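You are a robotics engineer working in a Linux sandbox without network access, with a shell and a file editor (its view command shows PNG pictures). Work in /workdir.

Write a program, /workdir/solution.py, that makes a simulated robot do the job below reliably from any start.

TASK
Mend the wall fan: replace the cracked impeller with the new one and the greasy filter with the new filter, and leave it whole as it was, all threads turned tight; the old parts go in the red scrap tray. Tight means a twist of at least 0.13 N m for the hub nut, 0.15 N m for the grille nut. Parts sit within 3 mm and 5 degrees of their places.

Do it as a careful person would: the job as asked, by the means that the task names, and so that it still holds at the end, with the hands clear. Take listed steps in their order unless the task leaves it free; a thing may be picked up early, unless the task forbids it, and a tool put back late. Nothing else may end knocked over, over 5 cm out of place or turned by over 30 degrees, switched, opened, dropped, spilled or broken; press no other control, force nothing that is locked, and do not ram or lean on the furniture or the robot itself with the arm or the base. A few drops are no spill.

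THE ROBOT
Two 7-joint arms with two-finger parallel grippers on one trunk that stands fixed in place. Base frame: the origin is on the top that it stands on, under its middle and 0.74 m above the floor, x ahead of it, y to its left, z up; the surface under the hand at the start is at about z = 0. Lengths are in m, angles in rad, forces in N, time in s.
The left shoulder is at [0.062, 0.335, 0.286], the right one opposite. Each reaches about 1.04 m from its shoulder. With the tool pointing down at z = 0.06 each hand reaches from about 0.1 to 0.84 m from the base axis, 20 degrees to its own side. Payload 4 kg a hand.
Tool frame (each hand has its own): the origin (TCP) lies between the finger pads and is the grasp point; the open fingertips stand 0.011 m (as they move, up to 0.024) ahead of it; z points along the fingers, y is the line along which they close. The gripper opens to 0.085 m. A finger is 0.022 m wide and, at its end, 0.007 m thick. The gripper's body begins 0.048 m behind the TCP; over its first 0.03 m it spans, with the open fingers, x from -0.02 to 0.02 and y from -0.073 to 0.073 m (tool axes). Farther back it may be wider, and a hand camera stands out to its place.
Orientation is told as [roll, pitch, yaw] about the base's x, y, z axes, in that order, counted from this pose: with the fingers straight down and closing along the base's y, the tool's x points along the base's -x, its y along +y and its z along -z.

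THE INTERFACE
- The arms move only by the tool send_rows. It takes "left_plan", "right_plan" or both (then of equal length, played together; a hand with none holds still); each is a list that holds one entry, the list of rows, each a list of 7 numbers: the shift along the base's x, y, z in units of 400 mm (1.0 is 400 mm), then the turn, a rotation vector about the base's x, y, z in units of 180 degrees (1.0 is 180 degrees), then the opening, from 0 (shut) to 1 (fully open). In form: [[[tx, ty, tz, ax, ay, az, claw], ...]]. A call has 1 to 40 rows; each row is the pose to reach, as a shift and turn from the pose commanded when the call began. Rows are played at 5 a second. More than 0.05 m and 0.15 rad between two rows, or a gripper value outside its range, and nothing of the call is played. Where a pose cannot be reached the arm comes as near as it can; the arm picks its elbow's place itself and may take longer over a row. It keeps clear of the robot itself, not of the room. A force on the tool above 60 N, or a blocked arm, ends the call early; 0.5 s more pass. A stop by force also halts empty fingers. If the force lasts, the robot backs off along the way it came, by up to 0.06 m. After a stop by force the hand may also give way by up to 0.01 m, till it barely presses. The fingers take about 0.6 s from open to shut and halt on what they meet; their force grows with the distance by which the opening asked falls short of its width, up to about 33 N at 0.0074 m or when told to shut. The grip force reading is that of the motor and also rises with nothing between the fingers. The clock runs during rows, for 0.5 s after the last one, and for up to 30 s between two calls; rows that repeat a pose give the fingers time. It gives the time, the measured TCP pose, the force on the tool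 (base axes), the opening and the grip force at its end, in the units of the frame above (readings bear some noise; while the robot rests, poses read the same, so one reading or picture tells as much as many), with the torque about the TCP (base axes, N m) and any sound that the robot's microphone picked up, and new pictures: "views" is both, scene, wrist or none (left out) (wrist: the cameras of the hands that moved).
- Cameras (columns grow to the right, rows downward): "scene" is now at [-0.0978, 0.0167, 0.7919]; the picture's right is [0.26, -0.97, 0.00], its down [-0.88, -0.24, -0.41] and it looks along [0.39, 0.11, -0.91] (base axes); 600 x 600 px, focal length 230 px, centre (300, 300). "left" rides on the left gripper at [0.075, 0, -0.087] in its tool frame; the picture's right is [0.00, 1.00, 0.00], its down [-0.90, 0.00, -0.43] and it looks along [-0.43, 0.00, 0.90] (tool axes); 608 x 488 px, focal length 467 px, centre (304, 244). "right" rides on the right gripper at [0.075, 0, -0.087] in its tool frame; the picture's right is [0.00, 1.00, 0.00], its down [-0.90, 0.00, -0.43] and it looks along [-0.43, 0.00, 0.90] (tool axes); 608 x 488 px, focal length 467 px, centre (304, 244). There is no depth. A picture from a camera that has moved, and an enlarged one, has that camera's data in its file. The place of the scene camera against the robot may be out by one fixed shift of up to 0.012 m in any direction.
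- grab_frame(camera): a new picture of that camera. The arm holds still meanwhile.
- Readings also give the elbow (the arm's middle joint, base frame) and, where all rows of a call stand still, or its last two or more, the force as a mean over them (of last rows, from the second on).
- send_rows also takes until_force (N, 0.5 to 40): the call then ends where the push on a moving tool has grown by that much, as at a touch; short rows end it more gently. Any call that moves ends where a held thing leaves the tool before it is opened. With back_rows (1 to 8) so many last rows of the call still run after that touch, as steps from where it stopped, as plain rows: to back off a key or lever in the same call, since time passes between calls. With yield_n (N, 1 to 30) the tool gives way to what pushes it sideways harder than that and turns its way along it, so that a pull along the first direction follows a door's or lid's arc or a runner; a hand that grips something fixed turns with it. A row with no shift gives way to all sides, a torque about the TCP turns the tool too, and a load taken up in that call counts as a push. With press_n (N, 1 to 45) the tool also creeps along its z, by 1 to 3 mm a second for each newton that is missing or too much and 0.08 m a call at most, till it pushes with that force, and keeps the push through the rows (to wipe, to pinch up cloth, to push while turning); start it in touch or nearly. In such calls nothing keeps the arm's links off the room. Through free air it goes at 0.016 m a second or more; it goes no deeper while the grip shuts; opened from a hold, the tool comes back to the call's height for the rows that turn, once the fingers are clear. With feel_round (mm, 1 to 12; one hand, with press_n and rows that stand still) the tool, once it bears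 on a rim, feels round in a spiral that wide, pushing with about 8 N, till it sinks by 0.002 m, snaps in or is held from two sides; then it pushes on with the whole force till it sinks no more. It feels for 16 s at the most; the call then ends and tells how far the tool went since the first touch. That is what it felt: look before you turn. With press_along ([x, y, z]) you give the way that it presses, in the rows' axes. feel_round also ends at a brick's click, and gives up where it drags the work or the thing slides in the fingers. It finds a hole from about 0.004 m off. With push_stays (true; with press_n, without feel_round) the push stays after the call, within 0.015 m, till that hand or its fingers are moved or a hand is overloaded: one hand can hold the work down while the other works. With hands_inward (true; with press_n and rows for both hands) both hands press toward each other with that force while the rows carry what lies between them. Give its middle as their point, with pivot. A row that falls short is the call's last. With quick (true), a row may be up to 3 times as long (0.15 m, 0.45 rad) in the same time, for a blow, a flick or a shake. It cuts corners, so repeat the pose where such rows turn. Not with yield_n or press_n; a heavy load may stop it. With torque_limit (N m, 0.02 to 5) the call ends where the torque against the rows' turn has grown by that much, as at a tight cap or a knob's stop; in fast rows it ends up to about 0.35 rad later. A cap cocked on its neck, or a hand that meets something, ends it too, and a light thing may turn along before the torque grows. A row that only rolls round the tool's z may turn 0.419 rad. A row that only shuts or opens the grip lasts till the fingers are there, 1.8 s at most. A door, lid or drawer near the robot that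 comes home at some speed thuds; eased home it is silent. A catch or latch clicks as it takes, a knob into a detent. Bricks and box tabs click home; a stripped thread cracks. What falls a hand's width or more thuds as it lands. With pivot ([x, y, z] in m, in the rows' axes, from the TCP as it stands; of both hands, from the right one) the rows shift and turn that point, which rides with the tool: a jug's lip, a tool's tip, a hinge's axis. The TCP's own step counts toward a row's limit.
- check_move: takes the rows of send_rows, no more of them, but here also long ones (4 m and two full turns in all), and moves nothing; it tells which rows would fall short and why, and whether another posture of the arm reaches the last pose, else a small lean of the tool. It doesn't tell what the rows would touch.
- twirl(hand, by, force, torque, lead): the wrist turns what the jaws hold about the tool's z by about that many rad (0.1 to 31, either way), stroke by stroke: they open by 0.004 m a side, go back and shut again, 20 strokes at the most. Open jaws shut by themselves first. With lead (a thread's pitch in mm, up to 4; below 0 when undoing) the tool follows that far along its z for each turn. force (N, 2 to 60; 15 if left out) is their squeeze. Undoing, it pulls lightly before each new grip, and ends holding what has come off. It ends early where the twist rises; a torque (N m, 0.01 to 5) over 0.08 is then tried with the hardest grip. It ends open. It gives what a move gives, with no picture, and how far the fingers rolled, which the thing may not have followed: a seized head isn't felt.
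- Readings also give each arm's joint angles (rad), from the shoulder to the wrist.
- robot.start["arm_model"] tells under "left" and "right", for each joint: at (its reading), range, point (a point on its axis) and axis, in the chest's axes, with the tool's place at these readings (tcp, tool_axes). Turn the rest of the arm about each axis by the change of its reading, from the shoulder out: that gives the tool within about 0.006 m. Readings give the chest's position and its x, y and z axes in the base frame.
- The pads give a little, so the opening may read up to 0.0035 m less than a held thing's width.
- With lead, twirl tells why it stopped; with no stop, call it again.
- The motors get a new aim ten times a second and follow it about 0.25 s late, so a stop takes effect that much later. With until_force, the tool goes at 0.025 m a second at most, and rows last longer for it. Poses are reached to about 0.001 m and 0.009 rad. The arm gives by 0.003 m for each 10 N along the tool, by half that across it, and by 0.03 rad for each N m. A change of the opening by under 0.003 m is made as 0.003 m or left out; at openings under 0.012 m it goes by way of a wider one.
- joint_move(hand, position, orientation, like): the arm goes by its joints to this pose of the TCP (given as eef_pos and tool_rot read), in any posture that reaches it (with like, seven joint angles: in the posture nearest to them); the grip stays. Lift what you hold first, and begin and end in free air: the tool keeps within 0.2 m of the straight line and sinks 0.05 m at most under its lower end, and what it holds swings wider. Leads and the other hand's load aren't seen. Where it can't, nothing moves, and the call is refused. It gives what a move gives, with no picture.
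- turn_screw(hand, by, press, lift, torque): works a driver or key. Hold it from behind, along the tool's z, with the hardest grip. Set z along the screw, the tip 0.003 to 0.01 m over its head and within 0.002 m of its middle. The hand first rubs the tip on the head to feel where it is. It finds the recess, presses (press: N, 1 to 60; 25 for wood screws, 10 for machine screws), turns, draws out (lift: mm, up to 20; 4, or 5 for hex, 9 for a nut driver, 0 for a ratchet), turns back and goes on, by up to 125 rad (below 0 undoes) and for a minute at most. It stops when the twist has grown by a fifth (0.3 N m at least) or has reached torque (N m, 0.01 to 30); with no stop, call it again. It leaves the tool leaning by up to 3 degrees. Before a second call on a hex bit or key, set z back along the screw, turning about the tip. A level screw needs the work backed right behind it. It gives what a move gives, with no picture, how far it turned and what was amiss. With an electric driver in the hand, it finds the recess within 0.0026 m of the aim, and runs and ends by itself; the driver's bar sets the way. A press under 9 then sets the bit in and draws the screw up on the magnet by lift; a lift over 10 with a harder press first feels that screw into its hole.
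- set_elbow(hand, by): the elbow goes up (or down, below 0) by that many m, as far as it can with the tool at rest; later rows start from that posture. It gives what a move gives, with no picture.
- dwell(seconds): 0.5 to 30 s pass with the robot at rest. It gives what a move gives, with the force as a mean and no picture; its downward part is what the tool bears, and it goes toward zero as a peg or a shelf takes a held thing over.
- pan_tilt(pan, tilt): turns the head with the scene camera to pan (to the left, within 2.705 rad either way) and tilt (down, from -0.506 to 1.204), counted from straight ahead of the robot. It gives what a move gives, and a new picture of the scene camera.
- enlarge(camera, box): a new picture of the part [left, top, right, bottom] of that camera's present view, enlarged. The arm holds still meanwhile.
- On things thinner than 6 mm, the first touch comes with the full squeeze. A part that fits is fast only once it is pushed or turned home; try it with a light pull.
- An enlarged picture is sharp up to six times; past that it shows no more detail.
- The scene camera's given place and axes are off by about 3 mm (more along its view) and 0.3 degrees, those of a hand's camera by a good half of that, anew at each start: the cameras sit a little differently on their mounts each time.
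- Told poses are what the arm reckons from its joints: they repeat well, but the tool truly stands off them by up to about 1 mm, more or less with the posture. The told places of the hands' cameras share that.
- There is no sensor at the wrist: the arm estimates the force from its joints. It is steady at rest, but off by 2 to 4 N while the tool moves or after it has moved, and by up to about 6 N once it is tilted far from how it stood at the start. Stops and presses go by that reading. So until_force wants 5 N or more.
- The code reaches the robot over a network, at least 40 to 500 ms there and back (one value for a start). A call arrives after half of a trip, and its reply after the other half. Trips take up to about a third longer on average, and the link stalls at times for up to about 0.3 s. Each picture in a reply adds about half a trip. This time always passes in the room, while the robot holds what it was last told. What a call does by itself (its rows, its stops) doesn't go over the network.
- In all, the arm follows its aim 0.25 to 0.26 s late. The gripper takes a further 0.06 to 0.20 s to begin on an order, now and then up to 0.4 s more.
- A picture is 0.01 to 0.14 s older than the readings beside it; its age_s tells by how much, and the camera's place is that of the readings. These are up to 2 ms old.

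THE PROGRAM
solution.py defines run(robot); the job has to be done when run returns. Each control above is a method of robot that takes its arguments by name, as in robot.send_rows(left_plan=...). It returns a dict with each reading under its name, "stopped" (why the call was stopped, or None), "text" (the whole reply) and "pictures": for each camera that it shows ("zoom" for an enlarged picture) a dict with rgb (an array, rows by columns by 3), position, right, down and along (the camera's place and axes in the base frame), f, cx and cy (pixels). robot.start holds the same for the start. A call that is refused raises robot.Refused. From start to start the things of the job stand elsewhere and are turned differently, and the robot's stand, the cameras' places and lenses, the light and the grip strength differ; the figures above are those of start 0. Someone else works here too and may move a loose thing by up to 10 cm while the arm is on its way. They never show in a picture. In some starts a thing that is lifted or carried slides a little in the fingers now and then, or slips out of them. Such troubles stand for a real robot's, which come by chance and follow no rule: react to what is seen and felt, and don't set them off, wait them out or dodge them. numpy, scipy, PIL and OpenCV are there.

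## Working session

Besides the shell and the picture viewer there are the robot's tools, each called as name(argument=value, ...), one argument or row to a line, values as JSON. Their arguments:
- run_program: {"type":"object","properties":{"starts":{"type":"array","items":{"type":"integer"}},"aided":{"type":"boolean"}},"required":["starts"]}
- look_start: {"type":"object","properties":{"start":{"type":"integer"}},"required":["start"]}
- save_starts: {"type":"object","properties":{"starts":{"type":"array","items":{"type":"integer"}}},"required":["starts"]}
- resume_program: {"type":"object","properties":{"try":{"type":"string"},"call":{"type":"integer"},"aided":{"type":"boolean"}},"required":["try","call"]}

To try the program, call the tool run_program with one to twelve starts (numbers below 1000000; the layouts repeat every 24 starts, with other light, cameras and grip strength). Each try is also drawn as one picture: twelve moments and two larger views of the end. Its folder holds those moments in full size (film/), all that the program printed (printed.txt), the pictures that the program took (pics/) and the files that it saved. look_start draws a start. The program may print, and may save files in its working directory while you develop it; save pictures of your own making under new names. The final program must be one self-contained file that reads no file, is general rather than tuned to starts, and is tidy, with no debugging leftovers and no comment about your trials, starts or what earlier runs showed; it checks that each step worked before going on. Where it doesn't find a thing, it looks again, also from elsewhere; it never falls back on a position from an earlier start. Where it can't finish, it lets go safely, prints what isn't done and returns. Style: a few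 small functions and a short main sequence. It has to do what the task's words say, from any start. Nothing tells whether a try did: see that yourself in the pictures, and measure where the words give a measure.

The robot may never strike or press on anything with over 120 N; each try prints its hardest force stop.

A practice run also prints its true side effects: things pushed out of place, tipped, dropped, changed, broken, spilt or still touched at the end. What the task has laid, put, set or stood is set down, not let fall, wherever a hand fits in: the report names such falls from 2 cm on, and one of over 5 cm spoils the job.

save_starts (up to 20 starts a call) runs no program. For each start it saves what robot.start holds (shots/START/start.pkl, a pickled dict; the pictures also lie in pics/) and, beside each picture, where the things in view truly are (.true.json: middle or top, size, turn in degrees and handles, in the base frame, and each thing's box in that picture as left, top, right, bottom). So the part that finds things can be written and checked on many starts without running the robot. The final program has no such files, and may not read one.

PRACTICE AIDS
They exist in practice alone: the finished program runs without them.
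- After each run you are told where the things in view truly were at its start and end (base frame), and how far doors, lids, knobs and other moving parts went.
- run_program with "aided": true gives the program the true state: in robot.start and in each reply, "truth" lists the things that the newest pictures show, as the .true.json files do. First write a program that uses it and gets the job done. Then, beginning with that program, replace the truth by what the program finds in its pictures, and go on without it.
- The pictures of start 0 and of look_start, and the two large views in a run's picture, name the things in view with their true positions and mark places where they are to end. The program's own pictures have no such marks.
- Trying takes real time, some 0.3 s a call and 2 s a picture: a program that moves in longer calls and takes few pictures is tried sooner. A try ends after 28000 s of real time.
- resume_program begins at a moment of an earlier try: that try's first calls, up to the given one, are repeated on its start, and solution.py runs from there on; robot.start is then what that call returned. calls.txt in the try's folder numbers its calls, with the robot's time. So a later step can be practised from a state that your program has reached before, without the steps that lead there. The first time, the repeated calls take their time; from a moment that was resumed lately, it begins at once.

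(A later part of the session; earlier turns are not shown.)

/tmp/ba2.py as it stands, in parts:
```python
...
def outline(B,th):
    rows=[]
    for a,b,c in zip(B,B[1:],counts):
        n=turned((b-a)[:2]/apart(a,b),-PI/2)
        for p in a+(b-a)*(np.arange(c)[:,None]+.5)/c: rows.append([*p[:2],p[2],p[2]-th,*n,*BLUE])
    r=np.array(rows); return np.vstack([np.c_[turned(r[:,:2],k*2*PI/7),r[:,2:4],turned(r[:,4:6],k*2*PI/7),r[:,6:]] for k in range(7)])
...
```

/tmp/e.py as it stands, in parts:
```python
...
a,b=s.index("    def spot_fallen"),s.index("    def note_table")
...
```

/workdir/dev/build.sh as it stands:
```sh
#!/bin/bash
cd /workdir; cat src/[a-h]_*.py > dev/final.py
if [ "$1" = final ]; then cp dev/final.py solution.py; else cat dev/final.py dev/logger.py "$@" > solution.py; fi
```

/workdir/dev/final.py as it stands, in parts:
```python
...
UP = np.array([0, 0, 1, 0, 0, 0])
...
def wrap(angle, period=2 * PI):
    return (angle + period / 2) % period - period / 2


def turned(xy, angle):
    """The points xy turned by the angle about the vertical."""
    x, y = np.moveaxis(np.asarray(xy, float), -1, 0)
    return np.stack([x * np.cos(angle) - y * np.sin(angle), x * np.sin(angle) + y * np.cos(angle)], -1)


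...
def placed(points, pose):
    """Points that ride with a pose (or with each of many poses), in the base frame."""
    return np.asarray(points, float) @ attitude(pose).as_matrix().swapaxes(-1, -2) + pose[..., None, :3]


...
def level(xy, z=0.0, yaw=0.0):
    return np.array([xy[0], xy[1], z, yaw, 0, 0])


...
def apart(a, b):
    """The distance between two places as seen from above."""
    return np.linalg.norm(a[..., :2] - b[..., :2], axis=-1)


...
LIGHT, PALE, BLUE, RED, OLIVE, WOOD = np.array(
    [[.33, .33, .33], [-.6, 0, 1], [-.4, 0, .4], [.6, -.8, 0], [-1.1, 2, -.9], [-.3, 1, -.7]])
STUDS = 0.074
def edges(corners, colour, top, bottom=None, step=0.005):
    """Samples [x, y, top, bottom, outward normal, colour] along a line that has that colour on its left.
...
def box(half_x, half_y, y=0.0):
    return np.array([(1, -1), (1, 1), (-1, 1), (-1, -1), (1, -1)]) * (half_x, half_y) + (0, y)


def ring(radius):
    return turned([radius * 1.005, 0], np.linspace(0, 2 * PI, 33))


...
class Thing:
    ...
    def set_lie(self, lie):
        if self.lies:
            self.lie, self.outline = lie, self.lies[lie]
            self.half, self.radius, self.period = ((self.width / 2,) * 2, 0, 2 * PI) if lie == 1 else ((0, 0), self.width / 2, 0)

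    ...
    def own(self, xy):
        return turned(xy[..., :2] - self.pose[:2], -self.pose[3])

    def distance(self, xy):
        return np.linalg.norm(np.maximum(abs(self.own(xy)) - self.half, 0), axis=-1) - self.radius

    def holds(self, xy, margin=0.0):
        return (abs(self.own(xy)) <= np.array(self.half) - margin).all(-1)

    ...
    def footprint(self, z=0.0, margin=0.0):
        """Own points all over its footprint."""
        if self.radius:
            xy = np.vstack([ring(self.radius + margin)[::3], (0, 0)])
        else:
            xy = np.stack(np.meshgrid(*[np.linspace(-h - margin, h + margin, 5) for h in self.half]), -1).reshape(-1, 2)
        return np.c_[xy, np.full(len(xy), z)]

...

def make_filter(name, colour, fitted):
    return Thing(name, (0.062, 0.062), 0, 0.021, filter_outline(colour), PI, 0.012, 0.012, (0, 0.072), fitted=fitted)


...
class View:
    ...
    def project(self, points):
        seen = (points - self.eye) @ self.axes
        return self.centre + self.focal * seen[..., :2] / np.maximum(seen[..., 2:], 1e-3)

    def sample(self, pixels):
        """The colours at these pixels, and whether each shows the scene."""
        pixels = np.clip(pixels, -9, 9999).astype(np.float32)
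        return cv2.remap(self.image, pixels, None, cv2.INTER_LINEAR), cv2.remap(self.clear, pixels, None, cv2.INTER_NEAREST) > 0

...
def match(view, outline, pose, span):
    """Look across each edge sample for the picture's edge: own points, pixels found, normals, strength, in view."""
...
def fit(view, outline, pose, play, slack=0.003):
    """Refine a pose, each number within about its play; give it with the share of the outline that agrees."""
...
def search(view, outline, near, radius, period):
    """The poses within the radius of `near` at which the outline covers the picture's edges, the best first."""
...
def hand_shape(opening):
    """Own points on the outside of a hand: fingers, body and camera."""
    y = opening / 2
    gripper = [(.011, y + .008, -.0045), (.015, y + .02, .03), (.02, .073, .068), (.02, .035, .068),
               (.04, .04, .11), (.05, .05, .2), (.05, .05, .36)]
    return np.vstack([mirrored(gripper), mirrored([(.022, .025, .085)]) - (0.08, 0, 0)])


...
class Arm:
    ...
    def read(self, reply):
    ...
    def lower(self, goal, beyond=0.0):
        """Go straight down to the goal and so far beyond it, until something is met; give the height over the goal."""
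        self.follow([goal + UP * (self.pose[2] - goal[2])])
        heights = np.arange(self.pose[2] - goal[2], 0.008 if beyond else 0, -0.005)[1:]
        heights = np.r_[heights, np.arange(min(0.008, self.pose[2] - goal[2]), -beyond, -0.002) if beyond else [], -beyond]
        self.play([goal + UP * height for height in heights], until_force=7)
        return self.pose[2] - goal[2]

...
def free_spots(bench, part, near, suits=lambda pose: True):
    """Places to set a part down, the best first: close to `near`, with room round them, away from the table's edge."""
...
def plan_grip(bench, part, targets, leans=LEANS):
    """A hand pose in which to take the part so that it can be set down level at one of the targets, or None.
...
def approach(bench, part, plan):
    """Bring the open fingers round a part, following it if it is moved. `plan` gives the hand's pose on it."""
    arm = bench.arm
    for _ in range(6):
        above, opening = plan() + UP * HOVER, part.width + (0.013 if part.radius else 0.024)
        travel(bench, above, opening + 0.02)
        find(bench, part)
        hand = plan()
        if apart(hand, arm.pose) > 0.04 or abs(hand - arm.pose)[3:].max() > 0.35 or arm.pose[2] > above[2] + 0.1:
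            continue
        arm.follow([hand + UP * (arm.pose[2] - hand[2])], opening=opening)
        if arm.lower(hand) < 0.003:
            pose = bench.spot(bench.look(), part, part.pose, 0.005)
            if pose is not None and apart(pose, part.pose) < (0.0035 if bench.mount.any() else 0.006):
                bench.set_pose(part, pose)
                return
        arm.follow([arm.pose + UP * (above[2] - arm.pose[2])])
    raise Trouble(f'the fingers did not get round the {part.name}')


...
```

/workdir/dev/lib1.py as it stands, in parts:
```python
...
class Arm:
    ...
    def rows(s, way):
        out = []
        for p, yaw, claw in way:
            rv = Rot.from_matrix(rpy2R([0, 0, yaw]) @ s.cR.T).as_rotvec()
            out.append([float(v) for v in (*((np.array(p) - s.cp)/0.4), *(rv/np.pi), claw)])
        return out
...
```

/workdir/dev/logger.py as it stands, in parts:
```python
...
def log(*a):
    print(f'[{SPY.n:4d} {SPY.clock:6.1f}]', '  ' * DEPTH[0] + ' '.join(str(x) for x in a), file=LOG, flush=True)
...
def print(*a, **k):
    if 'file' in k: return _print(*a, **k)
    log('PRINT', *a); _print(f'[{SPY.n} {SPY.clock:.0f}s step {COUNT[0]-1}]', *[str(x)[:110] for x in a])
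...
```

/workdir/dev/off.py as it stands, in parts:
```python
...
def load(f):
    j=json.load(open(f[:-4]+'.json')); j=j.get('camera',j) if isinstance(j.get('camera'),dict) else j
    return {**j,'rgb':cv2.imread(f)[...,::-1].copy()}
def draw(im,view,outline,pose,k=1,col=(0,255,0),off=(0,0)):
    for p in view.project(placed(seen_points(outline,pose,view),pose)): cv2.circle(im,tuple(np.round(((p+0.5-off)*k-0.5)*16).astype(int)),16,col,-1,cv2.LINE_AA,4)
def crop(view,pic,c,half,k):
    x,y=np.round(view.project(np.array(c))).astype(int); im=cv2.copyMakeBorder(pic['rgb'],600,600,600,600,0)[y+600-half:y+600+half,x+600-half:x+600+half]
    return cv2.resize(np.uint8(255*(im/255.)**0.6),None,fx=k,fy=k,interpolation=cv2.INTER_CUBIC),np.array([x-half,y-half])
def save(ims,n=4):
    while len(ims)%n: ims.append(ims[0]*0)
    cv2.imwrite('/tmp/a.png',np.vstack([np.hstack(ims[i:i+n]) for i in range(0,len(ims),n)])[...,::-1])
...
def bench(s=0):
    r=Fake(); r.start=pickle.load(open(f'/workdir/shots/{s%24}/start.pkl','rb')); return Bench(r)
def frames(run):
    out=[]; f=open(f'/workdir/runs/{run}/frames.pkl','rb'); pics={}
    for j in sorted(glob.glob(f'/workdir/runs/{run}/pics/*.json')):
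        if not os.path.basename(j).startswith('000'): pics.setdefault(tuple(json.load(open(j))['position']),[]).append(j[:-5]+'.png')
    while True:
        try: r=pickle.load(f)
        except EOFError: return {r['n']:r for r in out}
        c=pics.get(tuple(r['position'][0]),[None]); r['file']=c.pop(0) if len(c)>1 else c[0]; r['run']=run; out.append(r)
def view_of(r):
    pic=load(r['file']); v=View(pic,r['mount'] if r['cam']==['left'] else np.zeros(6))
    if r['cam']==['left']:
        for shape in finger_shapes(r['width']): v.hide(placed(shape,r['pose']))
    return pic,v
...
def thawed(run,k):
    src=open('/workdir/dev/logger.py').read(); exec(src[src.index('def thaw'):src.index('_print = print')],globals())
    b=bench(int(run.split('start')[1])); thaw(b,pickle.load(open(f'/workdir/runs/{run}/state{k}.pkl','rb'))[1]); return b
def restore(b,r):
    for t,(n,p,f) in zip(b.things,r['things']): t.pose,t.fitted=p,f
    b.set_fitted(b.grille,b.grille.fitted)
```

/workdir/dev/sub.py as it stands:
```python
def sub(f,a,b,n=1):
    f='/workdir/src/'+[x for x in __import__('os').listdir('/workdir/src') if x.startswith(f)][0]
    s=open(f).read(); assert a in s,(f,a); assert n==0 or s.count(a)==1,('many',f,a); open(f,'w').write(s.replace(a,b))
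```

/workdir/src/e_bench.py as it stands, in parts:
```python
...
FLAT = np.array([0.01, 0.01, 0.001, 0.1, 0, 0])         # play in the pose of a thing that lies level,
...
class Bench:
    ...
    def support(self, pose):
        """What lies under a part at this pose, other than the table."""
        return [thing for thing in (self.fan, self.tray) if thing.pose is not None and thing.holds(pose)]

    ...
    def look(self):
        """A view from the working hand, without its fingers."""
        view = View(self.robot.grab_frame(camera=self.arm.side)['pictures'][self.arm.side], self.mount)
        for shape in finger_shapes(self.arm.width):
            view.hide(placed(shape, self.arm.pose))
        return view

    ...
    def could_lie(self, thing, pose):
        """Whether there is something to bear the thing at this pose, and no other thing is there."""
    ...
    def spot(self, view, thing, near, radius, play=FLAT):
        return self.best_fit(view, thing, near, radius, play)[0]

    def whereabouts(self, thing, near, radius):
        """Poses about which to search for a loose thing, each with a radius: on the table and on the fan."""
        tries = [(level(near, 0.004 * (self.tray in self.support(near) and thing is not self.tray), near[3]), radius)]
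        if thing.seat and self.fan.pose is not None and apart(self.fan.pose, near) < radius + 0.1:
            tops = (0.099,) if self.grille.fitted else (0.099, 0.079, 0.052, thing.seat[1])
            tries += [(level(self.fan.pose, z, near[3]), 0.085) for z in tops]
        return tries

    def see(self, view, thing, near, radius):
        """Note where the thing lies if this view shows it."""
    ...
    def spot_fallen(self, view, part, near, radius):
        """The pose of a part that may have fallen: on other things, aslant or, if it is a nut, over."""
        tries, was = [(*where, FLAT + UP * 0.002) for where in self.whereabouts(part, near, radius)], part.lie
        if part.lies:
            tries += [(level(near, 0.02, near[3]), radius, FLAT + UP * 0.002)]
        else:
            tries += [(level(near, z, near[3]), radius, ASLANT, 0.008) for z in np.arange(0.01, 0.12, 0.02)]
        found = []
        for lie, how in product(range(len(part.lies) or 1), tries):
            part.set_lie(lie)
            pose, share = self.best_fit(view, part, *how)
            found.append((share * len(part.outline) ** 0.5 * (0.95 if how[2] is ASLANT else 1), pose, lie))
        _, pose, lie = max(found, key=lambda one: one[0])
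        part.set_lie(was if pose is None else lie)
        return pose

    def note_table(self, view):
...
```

View /tmp/a.png

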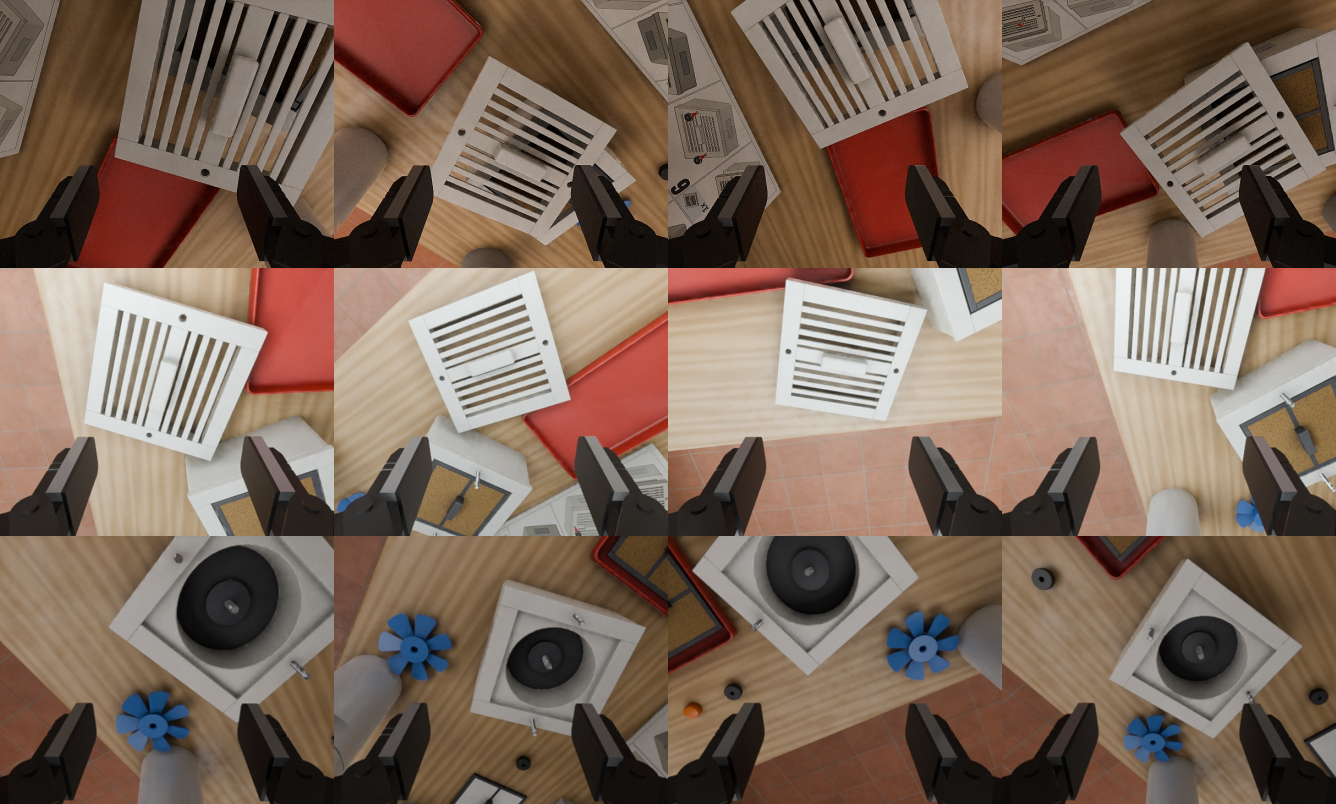

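```bash
cd /workdir; python3 - <<'E'
import sys; sys.path.insert(0,'dev')
from sub import sub
sub('e',"        if any(nut is not thing and nut.fitted","        if thing.pitch and any(nut is not thing and nut.fitted")
E
dev/build.sh final; sed -i '2,7d' /tmp/t.py; python3 /tmp/t.py
```

```text
236 None
249 [0.4283 0.3217 0.0228 0.7614 0.     0.    ]
256 [0.4289 0.3218 0.0224 0.7605 0.     0.    ]
263 [0.4289 0.3218 0.0229 0.7608 0.     0.    ]
037_start5 118 [0.291, 0.328, 0.107] 180 0.2
037_start5 120 [0.291, 0.328, 0.107] 180 0.26
037_start5 123 [0.291, 0.328, 0.107] 180 0.26
037_start5 125 [0.291, 0.328, 0.107] 180 0.26
037_start16 123 [0.254, 0.077, 0.107] 180 0.2
037_start16 125 [0.254, 0.077, 0.107] 180 0.26
037_start16 129 [0.254, 0.077, 0.107] 180 0.26
037_start16 131 [0.254, 0.077, 0.107] 180 0.26
037_start23 84 [0.301, 0.185, 0.111] 68 0.2
037_start23 86 [0.301, 0.185, 0.111] 68 0.26
037_start23 89 [0.301, 0.185, 0.111] 68 0.26
037_start23 91 [0.301, 0.185, 0.111] 68 0.26
037_start1 209 [0.282, 0.095, 0.108] 15 0.2
037_start1 211 [0.282, 0.095, 0.108] 15 0.26
037_start1 215 [0.282, 0.095, 0.108] 15 0.26
037_start1 217 [0.282, 0.095, 0.108] 15 0.26
```

View /tmp/a.png

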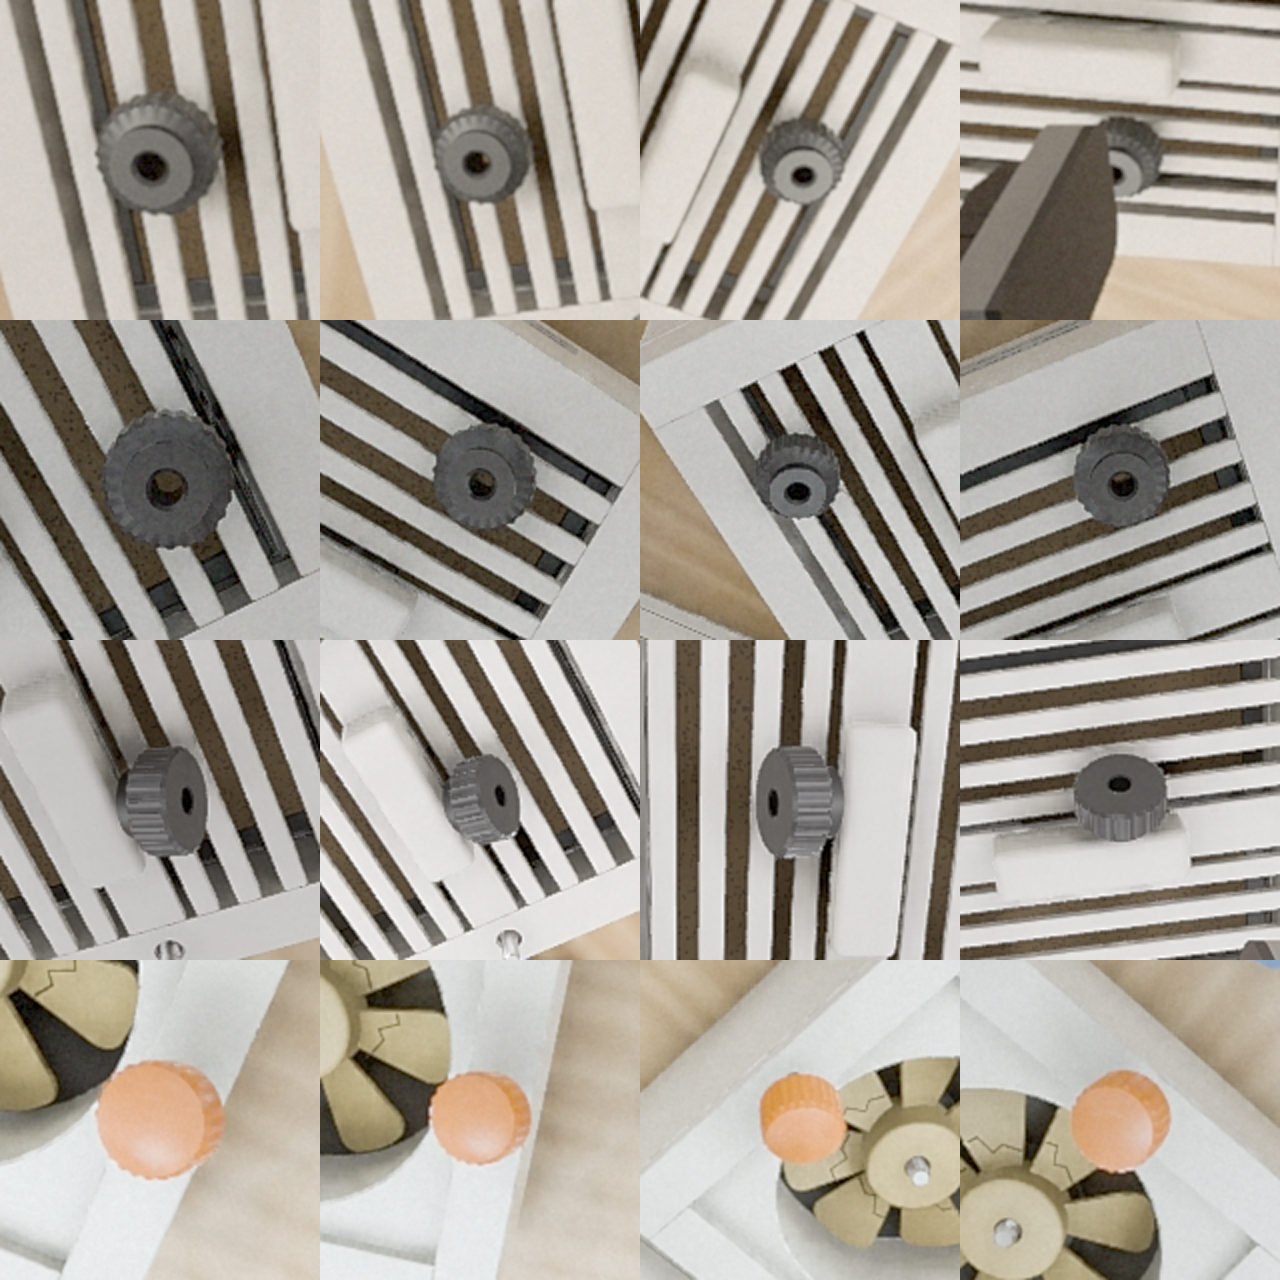

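```bash
cd /workdir; cat > /tmp/t.py <<'E'
exec(open('/workdir/dev/off.py').read())
def solid(view,pose):
    c,clear=view.sample(view.project(placed(np.c_[ring(0.007),np.full(33,0.011)],pose))[None]); return np.ptp(c.mean(-1)), c.mean()
for run,name,ns,k in (('037_start5','grille nut',(118,120,123),4),('037_start16','grille nut',(123,125,129,131),4),('037_start23','grille nut',(84,86,89,91),3),('037_start1','hub nut',(209,211,215,217),7)):
    fr=frames(run); b=thawed(run,k); b.troubled=True
    for n in ns:
        r=fr[n]; restore(b,r); pic,v=view_of(r); t=[t for t in r['truth'] if t['name']==name and t['tilt']>3][0]
        part=b.hub_nut if name=='hub nut' else min([x for x in b.nuts if not x.fitted],key=lambda x:apart(x.pose,np.array(t['centre']))); res=[]
        for lie in range(3):
            part.set_lie(lie)
            for near,rad in b.whereabouts(part,part.pose,0.12)[1:]:
                for g in [p for p in search(v,part.outline,near,rad,part.period) if b.could_lie(part,p)][:4]:
                    p,s=fit(v,part.outline,g,(FLAT+UP*.002)*(1,1,1,*[part.period>0]*3),0.0036)
                    res.append((s,lie,1000*apart(p,np.array(t['centre'])),p[2]*1000,*solid(v,p)))
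        res.sort(reverse=True); tr=[x for x in res if x[2]<10][:2]; fa=[x for x in res if x[2]>=10][:2]
        f=lambda x:'%.2f l%d e%.0f z%.0f s%.2f m%.2f'%x
        print(run[4:],n,' | '.join(map(f,tr)),' FALSE ',' | '.join(map(f,fa)))
ims=[]
fr=frames('037_start18'); ns=sorted(fr)
import re
n0=int([re.match(r'\[\s*(\d+)',l)[1] for l in open('runs/037_start18/log.txt') if 'forced slip' in l][0])
for n in [n for n in ns if n>n0][:4]: ims.append(cv2.resize(load(fr[n]['file'])['rgb'],None,fx=.55,fy=.55,interpolation=cv2.INTER_AREA))
save(ims,4)
E
python3 /tmp/t.py
```

```text
start5 118 0.66 l2 e1 z99 s0.11 m0.45 | 0.38 l0 e2 z100 s0.30 m0.37  FALSE  0.53 l1 e74 z103 s0.95 m0.77 | 0.45 l1 e39 z99 s0.97 m0.76
start5 120 0.74 l2 e1 z99 s0.05 m0.49 | 0.59 l0 e1 z98 s0.12 m0.46  FALSE  0.43 l1 e62 z97 s1.12 m0.81 | 0.39 l1 e32 z99 s1.00 m0.66
start5 123 0.79 l2 e1 z99 s0.40 m0.61 | 0.52 l0 e1 z99 s0.45 m0.59  FALSE  0.38 l1 e20 z97 s1.01 m0.70 | 0.37 l1 e57 z98 s1.10 m0.63
start16 123 0.47 l2 e1 z101 s0.06 m0.25 | 0.45 l0 e1 z100 s0.07 m0.25  FALSE  0.49 l1 e18 z101 s0.99 m0.32 | 0.43 l1 e30 z97 s0.93 m0.49
start16 125 0.56 l0 e2 z99 s0.06 m0.28  FALSE  0.48 l1 e29 z97 s0.95 m0.41 | 0.44 l1 e23 z97 s0.99 m0.40
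start16 129 0.71 l2 e1 z99 s0.39 m0.37 | 0.40 l0 e2 z99 s0.43 m0.31  FALSE  0.51 l1 e19 z97 s1.10 m0.71 | 0.45 l1 e73 z98 s1.13 m0.95
start16 131 0.62 l2 e1 z100 s0.05 m0.29 | 0.59 l0 e1 z98 s0.09 m0.28  FALSE  0.50 l1 e30 z100 s1.09 m0.74 | 0.40 l1 e29 z96 s0.99 m0.44
start23 84   FALSE  0.46 l1 e22 z98 s0.89 m0.38 | 0.44 l1 e70 z104 s1.01 m0.57
start23 86 0.38 l1 e2 z100 s0.44 m0.34 | 0.33 l0 e1 z98 s0.45 m0.29  FALSE  0.58 l1 e23 z99 s0.99 m0.49 | 0.42 l1 e68 z101 s1.05 m0.61
start23 89 0.37 l0 e9 z97 s0.76 m0.32 | 0.31 l2 e9 z98 s0.74 m0.32  FALSE  0.57 l1 e67 z102 s1.01 m0.75 | 0.48 l1 e19 z98 s1.02 m0.68
start23 91 0.51 l1 e5 z99 s0.03 m0.27 | 0.44 l2 e7 z100 s0.02 m0.27  FALSE  0.41 l0 e10 z102 s0.47 m0.37 | 0.40 l0 e65 z98 s1.07 m0.91
start1 209 0.66 l0 e1 z97 s0.26 m0.89 | 0.59 l0 e7 z83 s0.25 m0.90  FALSE  0.59 l1 e74 z79 s0.67 m0.52 | 0.44 l1 e48 z51 s0.78 m0.44
start1 211 0.69 l0 e1 z98 s0.24 m0.85 | 0.66 l0 e6 z81 s0.25 m0.86  FALSE  0.45 l1 e51 z100 s0.42 m0.65 | 0.45 l1 e33 z79 s0.74 m0.55
start1 215 1.00 l0 e0 z98 s0.20 m0.86 | 0.67 l2 e1 z96 s0.26 m0.84  FALSE  0.75 l0 e59 z100 s0.62 m0.46 | 0.66 l1 e170 z79 s0.10 m0.85
start1 217 0.72 l0 e0 z100 s0.25 m0.83 | 0.49 l2 e1 z97 s0.23 m0.83  FALSE  0.63 l1 e159 z99 s0.25 m0.44 | 0.61 l1 e151 z99 s0.16 m0.56
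```

View /tmp/a.png

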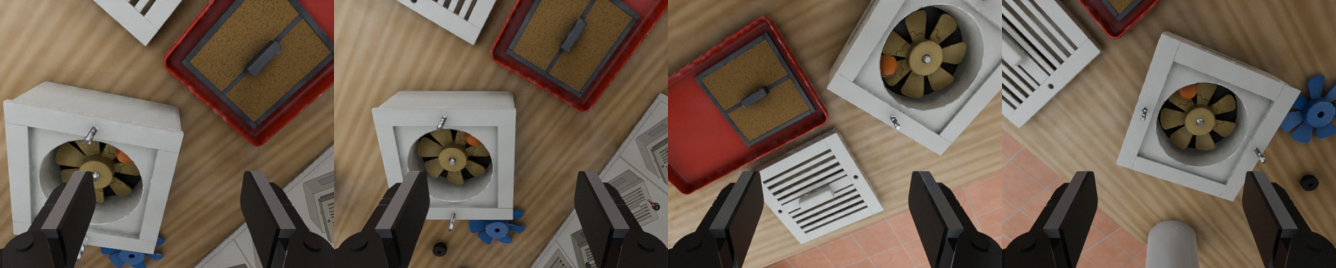

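```bash
cd /workdir; cat > /tmp/t.py <<'E'
exec(open('/workdir/dev/off.py').read())
import re
fr=frames('037_start18'); ns=sorted(fr); b=thawed('037_start18',7)
n0=int([re.match(r'\[\s*(\d+)',l)[1] for l in open('runs/037_start18/log.txt') if 'forced slip' in l][0]); ims=[]
for n in [n for n in ns if n>n0][1:4]:
    r=fr[n]; restore(b,r); pic,v=view_of(r); f=b.fan.pose
    im,off=crop(v,pic,f[:3]+(0,0,0.06),130,2)
    for R,z,c in ((0.056,0.072,(0,255,0)),(0.056,0.04,(255,0,255))): draw(im,v,edges(ring(R),RED,z),f,2,c,off)
    ims.append(im); print(n,r['pose'][:3])
    for lie in range(3):
        b.hub_nut.set_lie(lie); o=b.hub_nut.outline
        print(lie,[(np.round(b.fan.own(p)*1000).tolist(),round(p[2]*1000),round(s,2)) for p,s in [fit(v,o,g,(FLAT+UP*.002)*(1,1,1,lie==1,0,0),0.0036) for g in search(v,o,level(f,0.036),0.06,b.hub_nut.period)[:3]]])
save(ims,3)
E
python3 /tmp/t.py
```

```text
203 [0.4215 0.4116 0.2598]
0 [([33.0, -33.0], 34, np.float64(0.45)), ([11.0, -30.0], 37, np.float64(0.25)), ([28.0, 7.0], 35, np.float64(0.39))]
1 [([34.0, -15.0], 36, np.float64(0.54)), ([28.0, 38.0], 36, np.float64(0.59)), ([-12.0, -43.0], 35, np.float64(0.5))]
2 [([22.0, -21.0], 35, np.float64(0.32)), ([38.0, 29.0], 36, np.float64(0.28)), ([-13.0, -49.0], 36, np.float64(0.24))]
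206 [0.4218 0.3731 0.2602]
0 [([29.0, -28.0], 35, np.float64(0.32)), ([-1.0, -37.0], 35, np.float64(0.31)), ([-36.0, -25.0], 35, np.float64(0.31))]
1 [([27.0, -29.0], 32, np.float64(0.7)), ([-39.0, -30.0], 36, np.float64(0.39)), ([53.0, 1.0], 37, np.float64(0.38))]
2 [([31.0, -36.0], 36, np.float64(0.34)), ([-8.0, -37.0], 37, np.float64(0.22)), ([-41.0, 11.0], 35, np.float64(0.27))]
208 [0.3753 0.3665 0.2597]
0 [([26.0, -24.0], 36, np.float64(0.23)), ([40.0, 7.0], 36, np.float64(0.28)), ([27.0, 43.0], 36, np.float64(0.32))]
1 [([30.0, -31.0], 36, np.float64(0.31)), ([47.0, 3.0], 36, np.float64(0.36)), ([-15.0, -45.0], 36, np.float64(0.38))]
2 [([18.0, -26.0], 36, np.float64(0.27)), ([36.0, 29.0], 36, np.float64(0.17)), ([-36.0, -28.0], 37, np.float64(0.29))]
```

View /tmp/a.png

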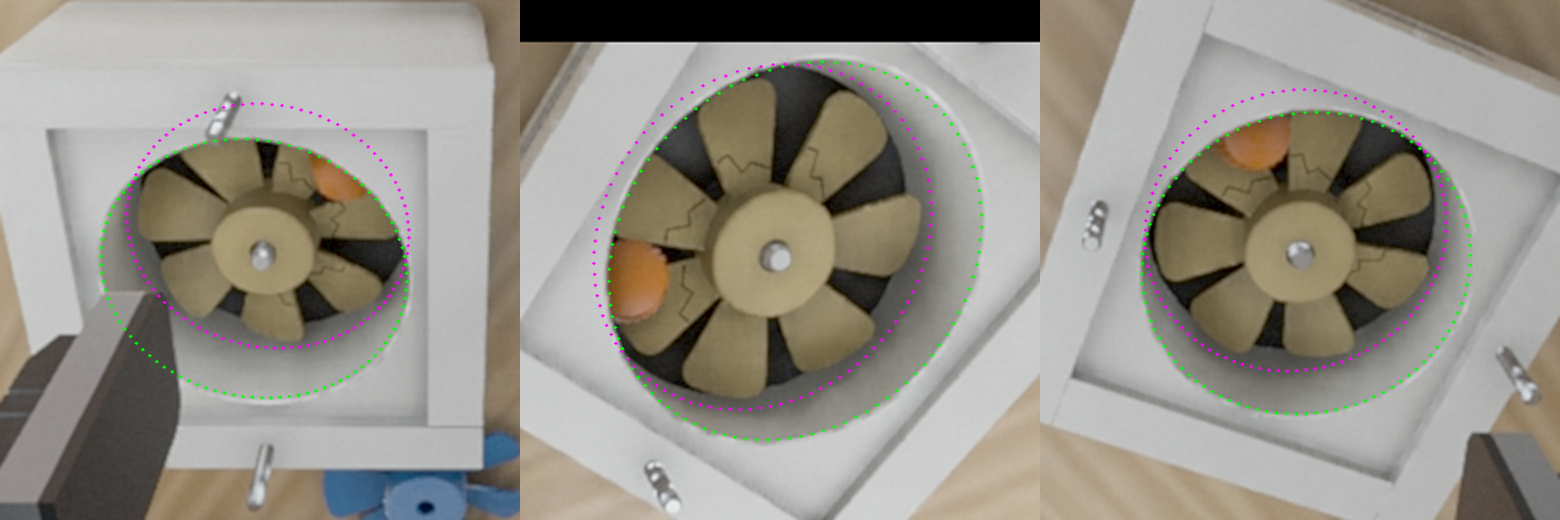

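```bash
cd /workdir; cat > /tmp/e.py <<'E'
import sys; sys.path.insert(0,'dev')
from sub import sub
sub('b',"    lie: int = 0                # which of these it does\n","    lie: int = 0                # which of these it does\n    tone: float = 0.0           # what its colour gives at least under the outline's weights\n")
sub('b',"0.001, 0.0061, lies=lies, fitted=True)","0.001, 0.0061,\n                 lies=lies, tone=-0.56, fitted=True)")
sub('b',"0.00125, 0.0068, lies=lies, fitted=True)","0.00125, 0.0068,\n                 lies=lies, tone=0.04, fitted=True)")
sub('c',"def find_mount(",'''def has_tone(view, nut, pose):
    """Whether the picture has the nut's colour where its middle would be."""
    colours, clear = view.sample(view.project(placed(np.c_[ring(0.006), np.full(33, 0.011)], pose))[None])
    return np.mean(clear & (colours @ nut.outline[0, 6:9] > nut.tone)) > 0.8


def find_mount(''')
sub('e','''GOOD, FAIR = 0.7, 0.45  # share of an outline that must agree with a picture: to find a thing, and where it is expected
''','''# The share of an outline that must agree with a picture: to find a thing, where it is expected, and for a nut
# of the right colour among the fan's slats or blades.
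GOOD, FAIR, FAINT = 0.7, 0.45, 0.3
''')
sub('e','''    def rise_needed(''','''    def relief(self, points):
        """How high the fan stands under these points: its studs, handle, grille, rim, ledge, blades and hub."""
        x, y = np.moveaxis(abs(self.fan.own(points)), -1, 0)
        square, radius, closed = np.maximum(x, y), np.hypot(x, y), self.grille.fitted
        zones = [square > 0.086, np.hypot(x - STUDS, y) < 0.006, closed & (x < 0.028) & (y < 0.011), closed,
                 square > 0.063, radius > 0.055, radius > 0.021]
        return np.select(zones, [0, 0.109, 0.115, 0.099, 0.079, 0.072, 0.04], 0.052)

    def rise_needed(''')
sub('e','''        if pose[2] > 0.012:
            points''','''        if thing.pitch and pose[2] > 0.03:
            return (abs(self.relief(placed(0.5 * thing.footprint(), pose)) - pose[2]) < 0.013).any()
        if pose[2] > 0.012:
            points''')
sub('e','''        guesses = [pose for pose in search(view, thing.outline, near, radius, thing.period) if self.could_lie(thing, pose)]
''','''        astray = self.troubled and thing.pitch and not thing.fitted and near[2] > 0.03
        guesses = [pose for pose in search(view, thing.outline, near, radius, thing.period)
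                   if self.could_lie(thing, pose) and (not astray or has_tone(view, thing, pose))]
''')
sub('e',"if share > (FAIR if expected else GOOD) else","if share > (FAINT if astray else FAIR if expected else GOOD) else")
sub('e',"(0.099, 0.079, 0.052, thing.seat[1])","(0.099, 0.079, 0.052, 0.035 if thing.pitch else thing.seat[1])")
sub('f',"turned([0.005 * np.sign(lean), 0], hands[:, 3])","turned([0.005 * np.sign(lean) + 0.004 * lean, 0], hands[:, 3])")
sub('f','''    fine &= bench.rise_needed(hands, shape, 0.003, *skip) < 0
''','''    fine &= bench.rise_needed(hands, shape, 0.003, *skip) < 0
    if part.pitch and bench.fan in skip:
        points = placed(hand_shape(part.width + 0.013), hands)
        rise = np.maximum(bench.relief(points) + 0.001 - points[..., 2], 0).max(1)
        hands, fine = hands + np.outer(rise, UP), fine & (rise < 0.007)
''')
sub('f',"skews = [0] if part.radius or bench.support(part.pose) else","skews = [0] if part.radius or bench.support(part.pose) and not part.pitch else")
sub('f',"A handle may be taken askew if its part lies on the table, where it can turn as the fingers shut.","A part may be taken askew where it can turn as the fingers shut.")
sub('g',"part.width + (0.013 if part.radius else 0.024)","part.width + (0.013 if part.radius or part.pitch else 0.024)")
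sub('g',"(0.0035 if bench.mount.any() else 0.006)","(0.0035 if bench.mount.any() and not bench.troubled else 0.006)")
sub('g',"0.008) > 0.007:","0.008) > (0.013 if part.lie else 0.007):")
sub('d',"(.015, y + .02, .03), (.02, .073, .068)","(.015, y + .02, .026), (.02, .073, .068)")
E
python3 /tmp/e.py; dev/build.sh final; cat > /tmp/t.py <<'E'
exec(open('/workdir/dev/off.py').read())
for run,name,ns,k in (('037_start5','grille nut',(118,120,123),4),('037_start16','grille nut',(123,125,129,131),4),('037_start23','grille nut',(84,86,89,91),3),('037_start1','hub nut',(209,211,215,217),7),('037_start18','hub nut',(201,203,206,208),7)):
    fr=frames(run); b=thawed(run,k); b.troubled=True
    for n in ns:
        if n not in fr: continue
        r=fr[n]; restore(b,r); pic,v=view_of(r); t=[t['centre'] for t in r['truth'] if t['name']==name and t['tilt']>3]; t=np.array(t[0] if t else placed([(0.03,-0.031,0.045)],b.fan.pose)[0])
        part=b.hub_nut if name=='hub nut' else min([x for x in b.nuts if not x.fitted],key=lambda x:apart(x.pose,t)); b.arm.pose=r['pose']; t0=time.time()
        ok=b.see(v,part,part.pose,0.12); t1=time.time()
        h=plan_grip(b,part,free_spots(b,part,b.fan.pose)) if ok else None
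        print(run[4:],n,ok and 'lie %d e%.0f z%.0f'%(part.lie,1000*apart(part.pose,t),1000*part.pose[2]),h is not None and np.r_[b.fan.own(h)*1000,h[2]*1000,wrap(h[3]-b.fan.pose[3]),h[4]].round(2),'%.1f %.1f'%(t1-t0,time.time()-t1))
E
python3 /tmp/t.py
```

```text
start5 118 lie 2 e1 z99 [-10.4   38.11 105.72   2.03   0.  ] 1.4 0.2
start5 120 lie 2 e1 z99 [-10.27  37.58 105.87   2.03   0.  ] 1.4 0.2
start5 123 lie 2 e1 z99 [-10.11  38.21 105.18   1.07   0.  ] 1.3 0.2
start16 123 lie 0 e1 z100 [-28.85 -50.13 106.96   1.48   0.  ] 1.4 0.2
start16 125 lie 0 e2 z99 [-29.73 -50.61 105.93   1.48   0.  ] 1.3 0.2
start16 129 lie 2 e1 z99 [-29.18 -50.32 105.77  -0.13   0.  ] 1.4 0.2
start16 131 lie 2 e1 z100 [-29.75 -50.11 106.34   1.16   0.  ] 1.3 0.1
start23 84 lie 1 e22 z98 [ 11.81 -26.06 105.36   1.56  -0.08] 1.2 1.1
start23 86 lie 1 e22 z98 [ 11.97 -26.35 105.74   1.58  -0.08] 1.2 1.1
start23 89 lie 0 e9 z97 [ -9.92 -28.6  104.5    1.27   0.  ] 1.3 0.2
start23 91 lie 1 e5 z99 [-10.21 -25.08 105.77   1.58   0.  ] 1.3 0.9
start1 209 lie 1 e6 z81 [-78.66   0.58  87.09   2.14   0.  ] 2.0 3.8
start1 211 lie 1 e5 z80 [-78.06   0.41  86.46   2.04   0.  ] 2.1 3.8
start1 215 lie 0 e0 z98 [-72.67  -0.29 104.76  -0.5    0.  ] 2.2 0.2
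start1 217 lie 1 e167 z79 False 2.2 1.1
start18 201 False False 2.2 0.0
start18 203 False False 2.2 0.0
start18 206 lie 1 e8 z19 False 2.2 1.2
start18 208 False False 2.1 0.0
```

```bash
cd /workdir; cat > /tmp/t2.py <<'E'
exec(open('/workdir/dev/off.py').read())
import random
random.seed(1); rows={'hub nut':[],'grille nut':[],'red scrap tray':[]}
for d in sorted(glob.glob('runs/03[01]_*/frames.pkl')+glob.glob('runs/028_*/frames.pkl')):
    run=d.split('/')[1]; fr=[r for r in frames(run).values() if r['cam']==['left'] and r['file'] and r['truth'] and not r['held'] and r['pose'][2]>0.09]; random.shuffle(fr)
    for r in fr[:14]:
        pic,v=view_of(r)
        for t in r['truth']:
            if t['name'] in rows and 'centre' in t:
                c=np.array(t['centre']); pts=c+np.c_[ring(0.006),np.full(33,0.003)] if 'nut' in t['name'] else placed(np.c_[box(0.138,0.078)[:4]*(1,0.6),np.full(4,0.022)],level(c,0,np.radians(t['yaw'])))
                col,cl=v.sample(v.project(pts)[None])
                if cl.all(): rows[t['name']].append(np.median(col[0],0) if t['name']!='grille nut' else np.percentile(col[0],85,axis=0))
for k,a in rows.items():
    a=np.array(a); q=lambda x:np.percentile(x,[1,5,50,95,99]).round(2); print(k,len(a),'bright',q(a.mean(1)),'RED',q(a@RED),'r/g',q(a[:,0]/a[:,1]),'g/b',q(a[:,1]/a[:,2]),'(g-b)/(r-b)',q((a[:,1]-a[:,2])/(a[:,0]-a[:,2]+1e-6)))
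fr=frames('037_start23'); b=thawed('037_start23',3); b.troubled=True; ims=[]
for n in (84,86,89,91):
    r=fr[n]; restore(b,r); pic,v=view_of(r); part=[x for x in b.nuts if not x.fitted][0]; b.see(v,part,part.pose,0.12)
    im,off=crop(v,pic,[0.301,0.185,0.111],80,2); draw(im,v,part.outline,part.pose,2,(0,255,0),off); ims.append(im)
save(ims,4)
E
python3 /tmp/t2.py
```

```text
hub nut 46 bright [0.65 0.68 0.8  0.94 0.98] RED [0.03 0.04 0.14 0.23 0.28] r/g [1.4  1.42 1.67 1.9  2.02] g/b [1.3  1.33 1.71 2.56 2.73] (g-b)/(r-b) [0.35 0.35 0.38 0.41 0.42]
grille nut 289 bright [0.21 0.26 0.43 0.66 0.72] RED [-0.16 -0.14 -0.08 -0.05 -0.04] r/g [0.9  0.91 1.   1.05 1.1 ] g/b [0.89 0.91 0.98 1.06 1.08] (g-b)/(r-b) [-9.39 -1.01  0.51  1.67  2.66]
red scrap tray 4 bright [0.44 0.44 0.46 0.47 0.47] RED [0.32 0.32 0.33 0.35 0.35] r/g [3.47 3.47 3.51 3.58 3.59] g/b [1.21 1.21 1.24 1.3  1.3 ] (g-b)/(r-b) [0.07 0.07 0.07 0.08 0.08]
```

View /tmp/a.png

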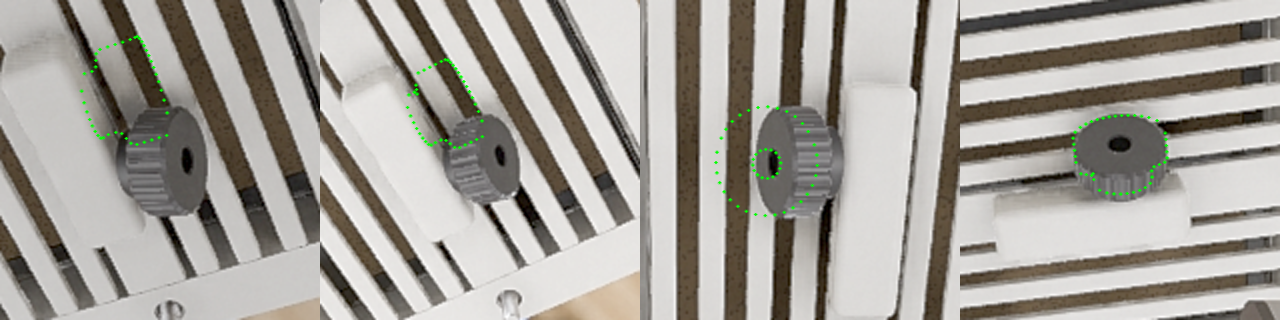

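```bash
cd /workdir; cat > /tmp/e.py <<'E'
import sys; sys.path.insert(0,'dev')
from sub import sub
sub('b',"    tone: float = 0.0           # what its colour gives at least under the outline's weights\n","    tone: callable = None       # tells which pixels of the fan have a nut's colour\n")
sub('b',"tone=-0.56","tone=dark"); sub('b',"tone=0.04","tone=orange")
sub('b',"def make_filter(",'''def dark(rgb):
    return rgb.mean(-1) < 0.62 * np.percentile(rgb.mean(-1), 75)


def orange(rgb):
    red, green, blue = np.moveaxis(rgb, -1, 0)
    return (red > 1.3 * green) & (abs((green - blue) - 0.37 * (red - blue)) < 0.13 * (red - blue))


def make_filter(''')
s=open('src/c_see.py').read(); a,b=s.index('def has_tone'),s.index('def find_mount'); open('src/c_see.py','w').write(s[:a]+s[b:])
sub('e','''# The share of an outline that must agree with a picture: to find a thing, where it is expected, and for a nut
# of the right colour among the fan's slats or blades.
GOOD, FAIR, FAINT = 0.7, 0.45, 0.3
''','''GOOD, FAIR = 0.7, 0.45  # share of an outline that must agree with a picture: to find a thing, and where it is expected
''')
sub('e','''        astray = self.troubled and thing.pitch and not thing.fitted and near[2] > 0.03
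        guesses = [pose for pose in search(view, thing.outline, near, radius, thing.period)
                   if self.could_lie(thing, pose) and (not astray or has_tone(view, thing, pose))]
''','''        guesses = [pose for pose in search(view, thing.outline, near, radius, thing.period) if self.could_lie(thing, pose)]
''')
sub('e',"if share > (FAINT if astray else FAIR if expected else GOOD) else","if share > (FAIR if expected else GOOD) else")
sub('e',"(0.099, 0.079, 0.052, 0.035 if thing.pitch else thing.seat[1])","(0.099, 0.079, 0.052, thing.seat[1])")
sub('e',"        if thing.pitch and pose[2] > 0.03:\n","        if thing.pitch and (pose[2] > 0.03 or self.fan.holds(pose)):\n")
sub('e','''        part.set_lie(was if pose is None else lie)
        return pose
''','''        if part.lies and pose is None:
            pose, lie = self.spot_patch(view, part), 2      # its lie is told once it is on the table
        part.set_lie(was if pose is None else lie)
        return pose

    def spot_patch(self, view, nut):
        """The pose of a patch of the nut's colour and size among the fan's slats or blades, or None."""
        grid = placed(np.dstack([*np.mgrid[-85:86, -85:86], np.zeros((171, 171))]) / 1000, self.fan.pose)
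        free = np.all([other.distance(grid) > 0.01 for other in (*self.nuts, self.hub_nut) if other.fitted and other.name == nut.name], axis=0)
        found = []
        for z in (0.099,) if self.grille.fitted else (0.04, 0.052, 0.075):
            colours, clear = view.sample(view.project(grid + (0, 0, z + 0.009)))
            patch = ndimage.binary_erosion(clear & free & nut.tone(colours), iterations=6)
            fill = ndimage.gaussian_filter(1.0 * patch, 6) * (abs(self.relief(grid) - z) < 0.006)
            found.append((fill.max(), level(grid.reshape(-1, 3)[fill.argmax()], z)))
        fill, pose = max(found, key=lambda one: one[0])
        return pose if fill > 0.2 else None
''')
sub('g','''        if arm.lower(hand) < 0.003:
            pose = bench.spot(bench.look(), part, part.pose, 0.005)
''','''        if arm.lower(hand) < 0.003:
            astray = part.lie and bench.fan.holds(part.pose)
            pose = part.pose if astray else bench.spot(bench.look(), part, part.pose, 0.005)
''')
sub('g',"(0.0035 if bench.mount.any() and not bench.troubled else 0.006)","(0.0035 if bench.mount.any() else 0.006)")
E
python3 /tmp/e.py; dev/build.sh final; python3 /tmp/t.py
```

```text
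start5 118 lie 2 e3 z99 [-10.    35.   105.5    2.03   0.  ] 1.6 0.2
start5 120 lie 2 e1 z99 [-10.27  37.58 105.87   2.03   0.  ] 1.5 0.2
start5 123 lie 2 e1 z99 [-10.11  38.21 105.18   1.07   0.  ] 1.5 0.2
start16 123 lie 2 e2 z99 [-29.   -51.   105.5    1.48   0.  ] 1.7 0.2
start16 125 lie 2 e2 z99 [-30.   -51.   105.5    1.48   0.  ] 1.7 0.2
start16 129 lie 2 e1 z99 [-29.18 -50.32 105.77  -0.13   0.  ] 1.6 0.2
start16 131 lie 2 e2 z99 [-30.   -51.   105.5    1.16   0.  ] 1.4 0.1
start23 84 lie 2 e4 z99 [ -6.   -19.   105.5    1.28   0.  ] 1.2 0.2
start23 86 lie 2 e3 z99 [ -8.   -19.   105.5    1.27   0.  ] 1.3 0.2
start23 89 lie 2 e2 z99 [ -9.   -20.   105.5    1.27   0.  ] 1.4 0.2
start23 91 lie 2 e2 z99 [ -9.   -20.   105.5    1.27   0.  ] 1.5 0.1
start1 209 lie 2 e6 z75 [-70.    5.   81.5   1.1   0. ] 2.6 0.2
start1 211 lie 2 e7 z75 [-68.     4.    81.5    1.11   0.  ] 2.6 0.1
start1 215 lie 0 e0 z98 [-72.67  -0.29 104.76  -0.5    0.  ] 2.5 0.2
start1 217 lie 0 e0 z100 [-73.17  -0.65 106.33   0.79   0.  ] 2.6 0.1
start18 201 False False 2.6 0.0
start18 203 False False 2.7 0.0
start18 206 lie 2 e2 z40 False 2.6 0.1
start18 208 lie 2 e3 z40 False 2.7 0.1
```

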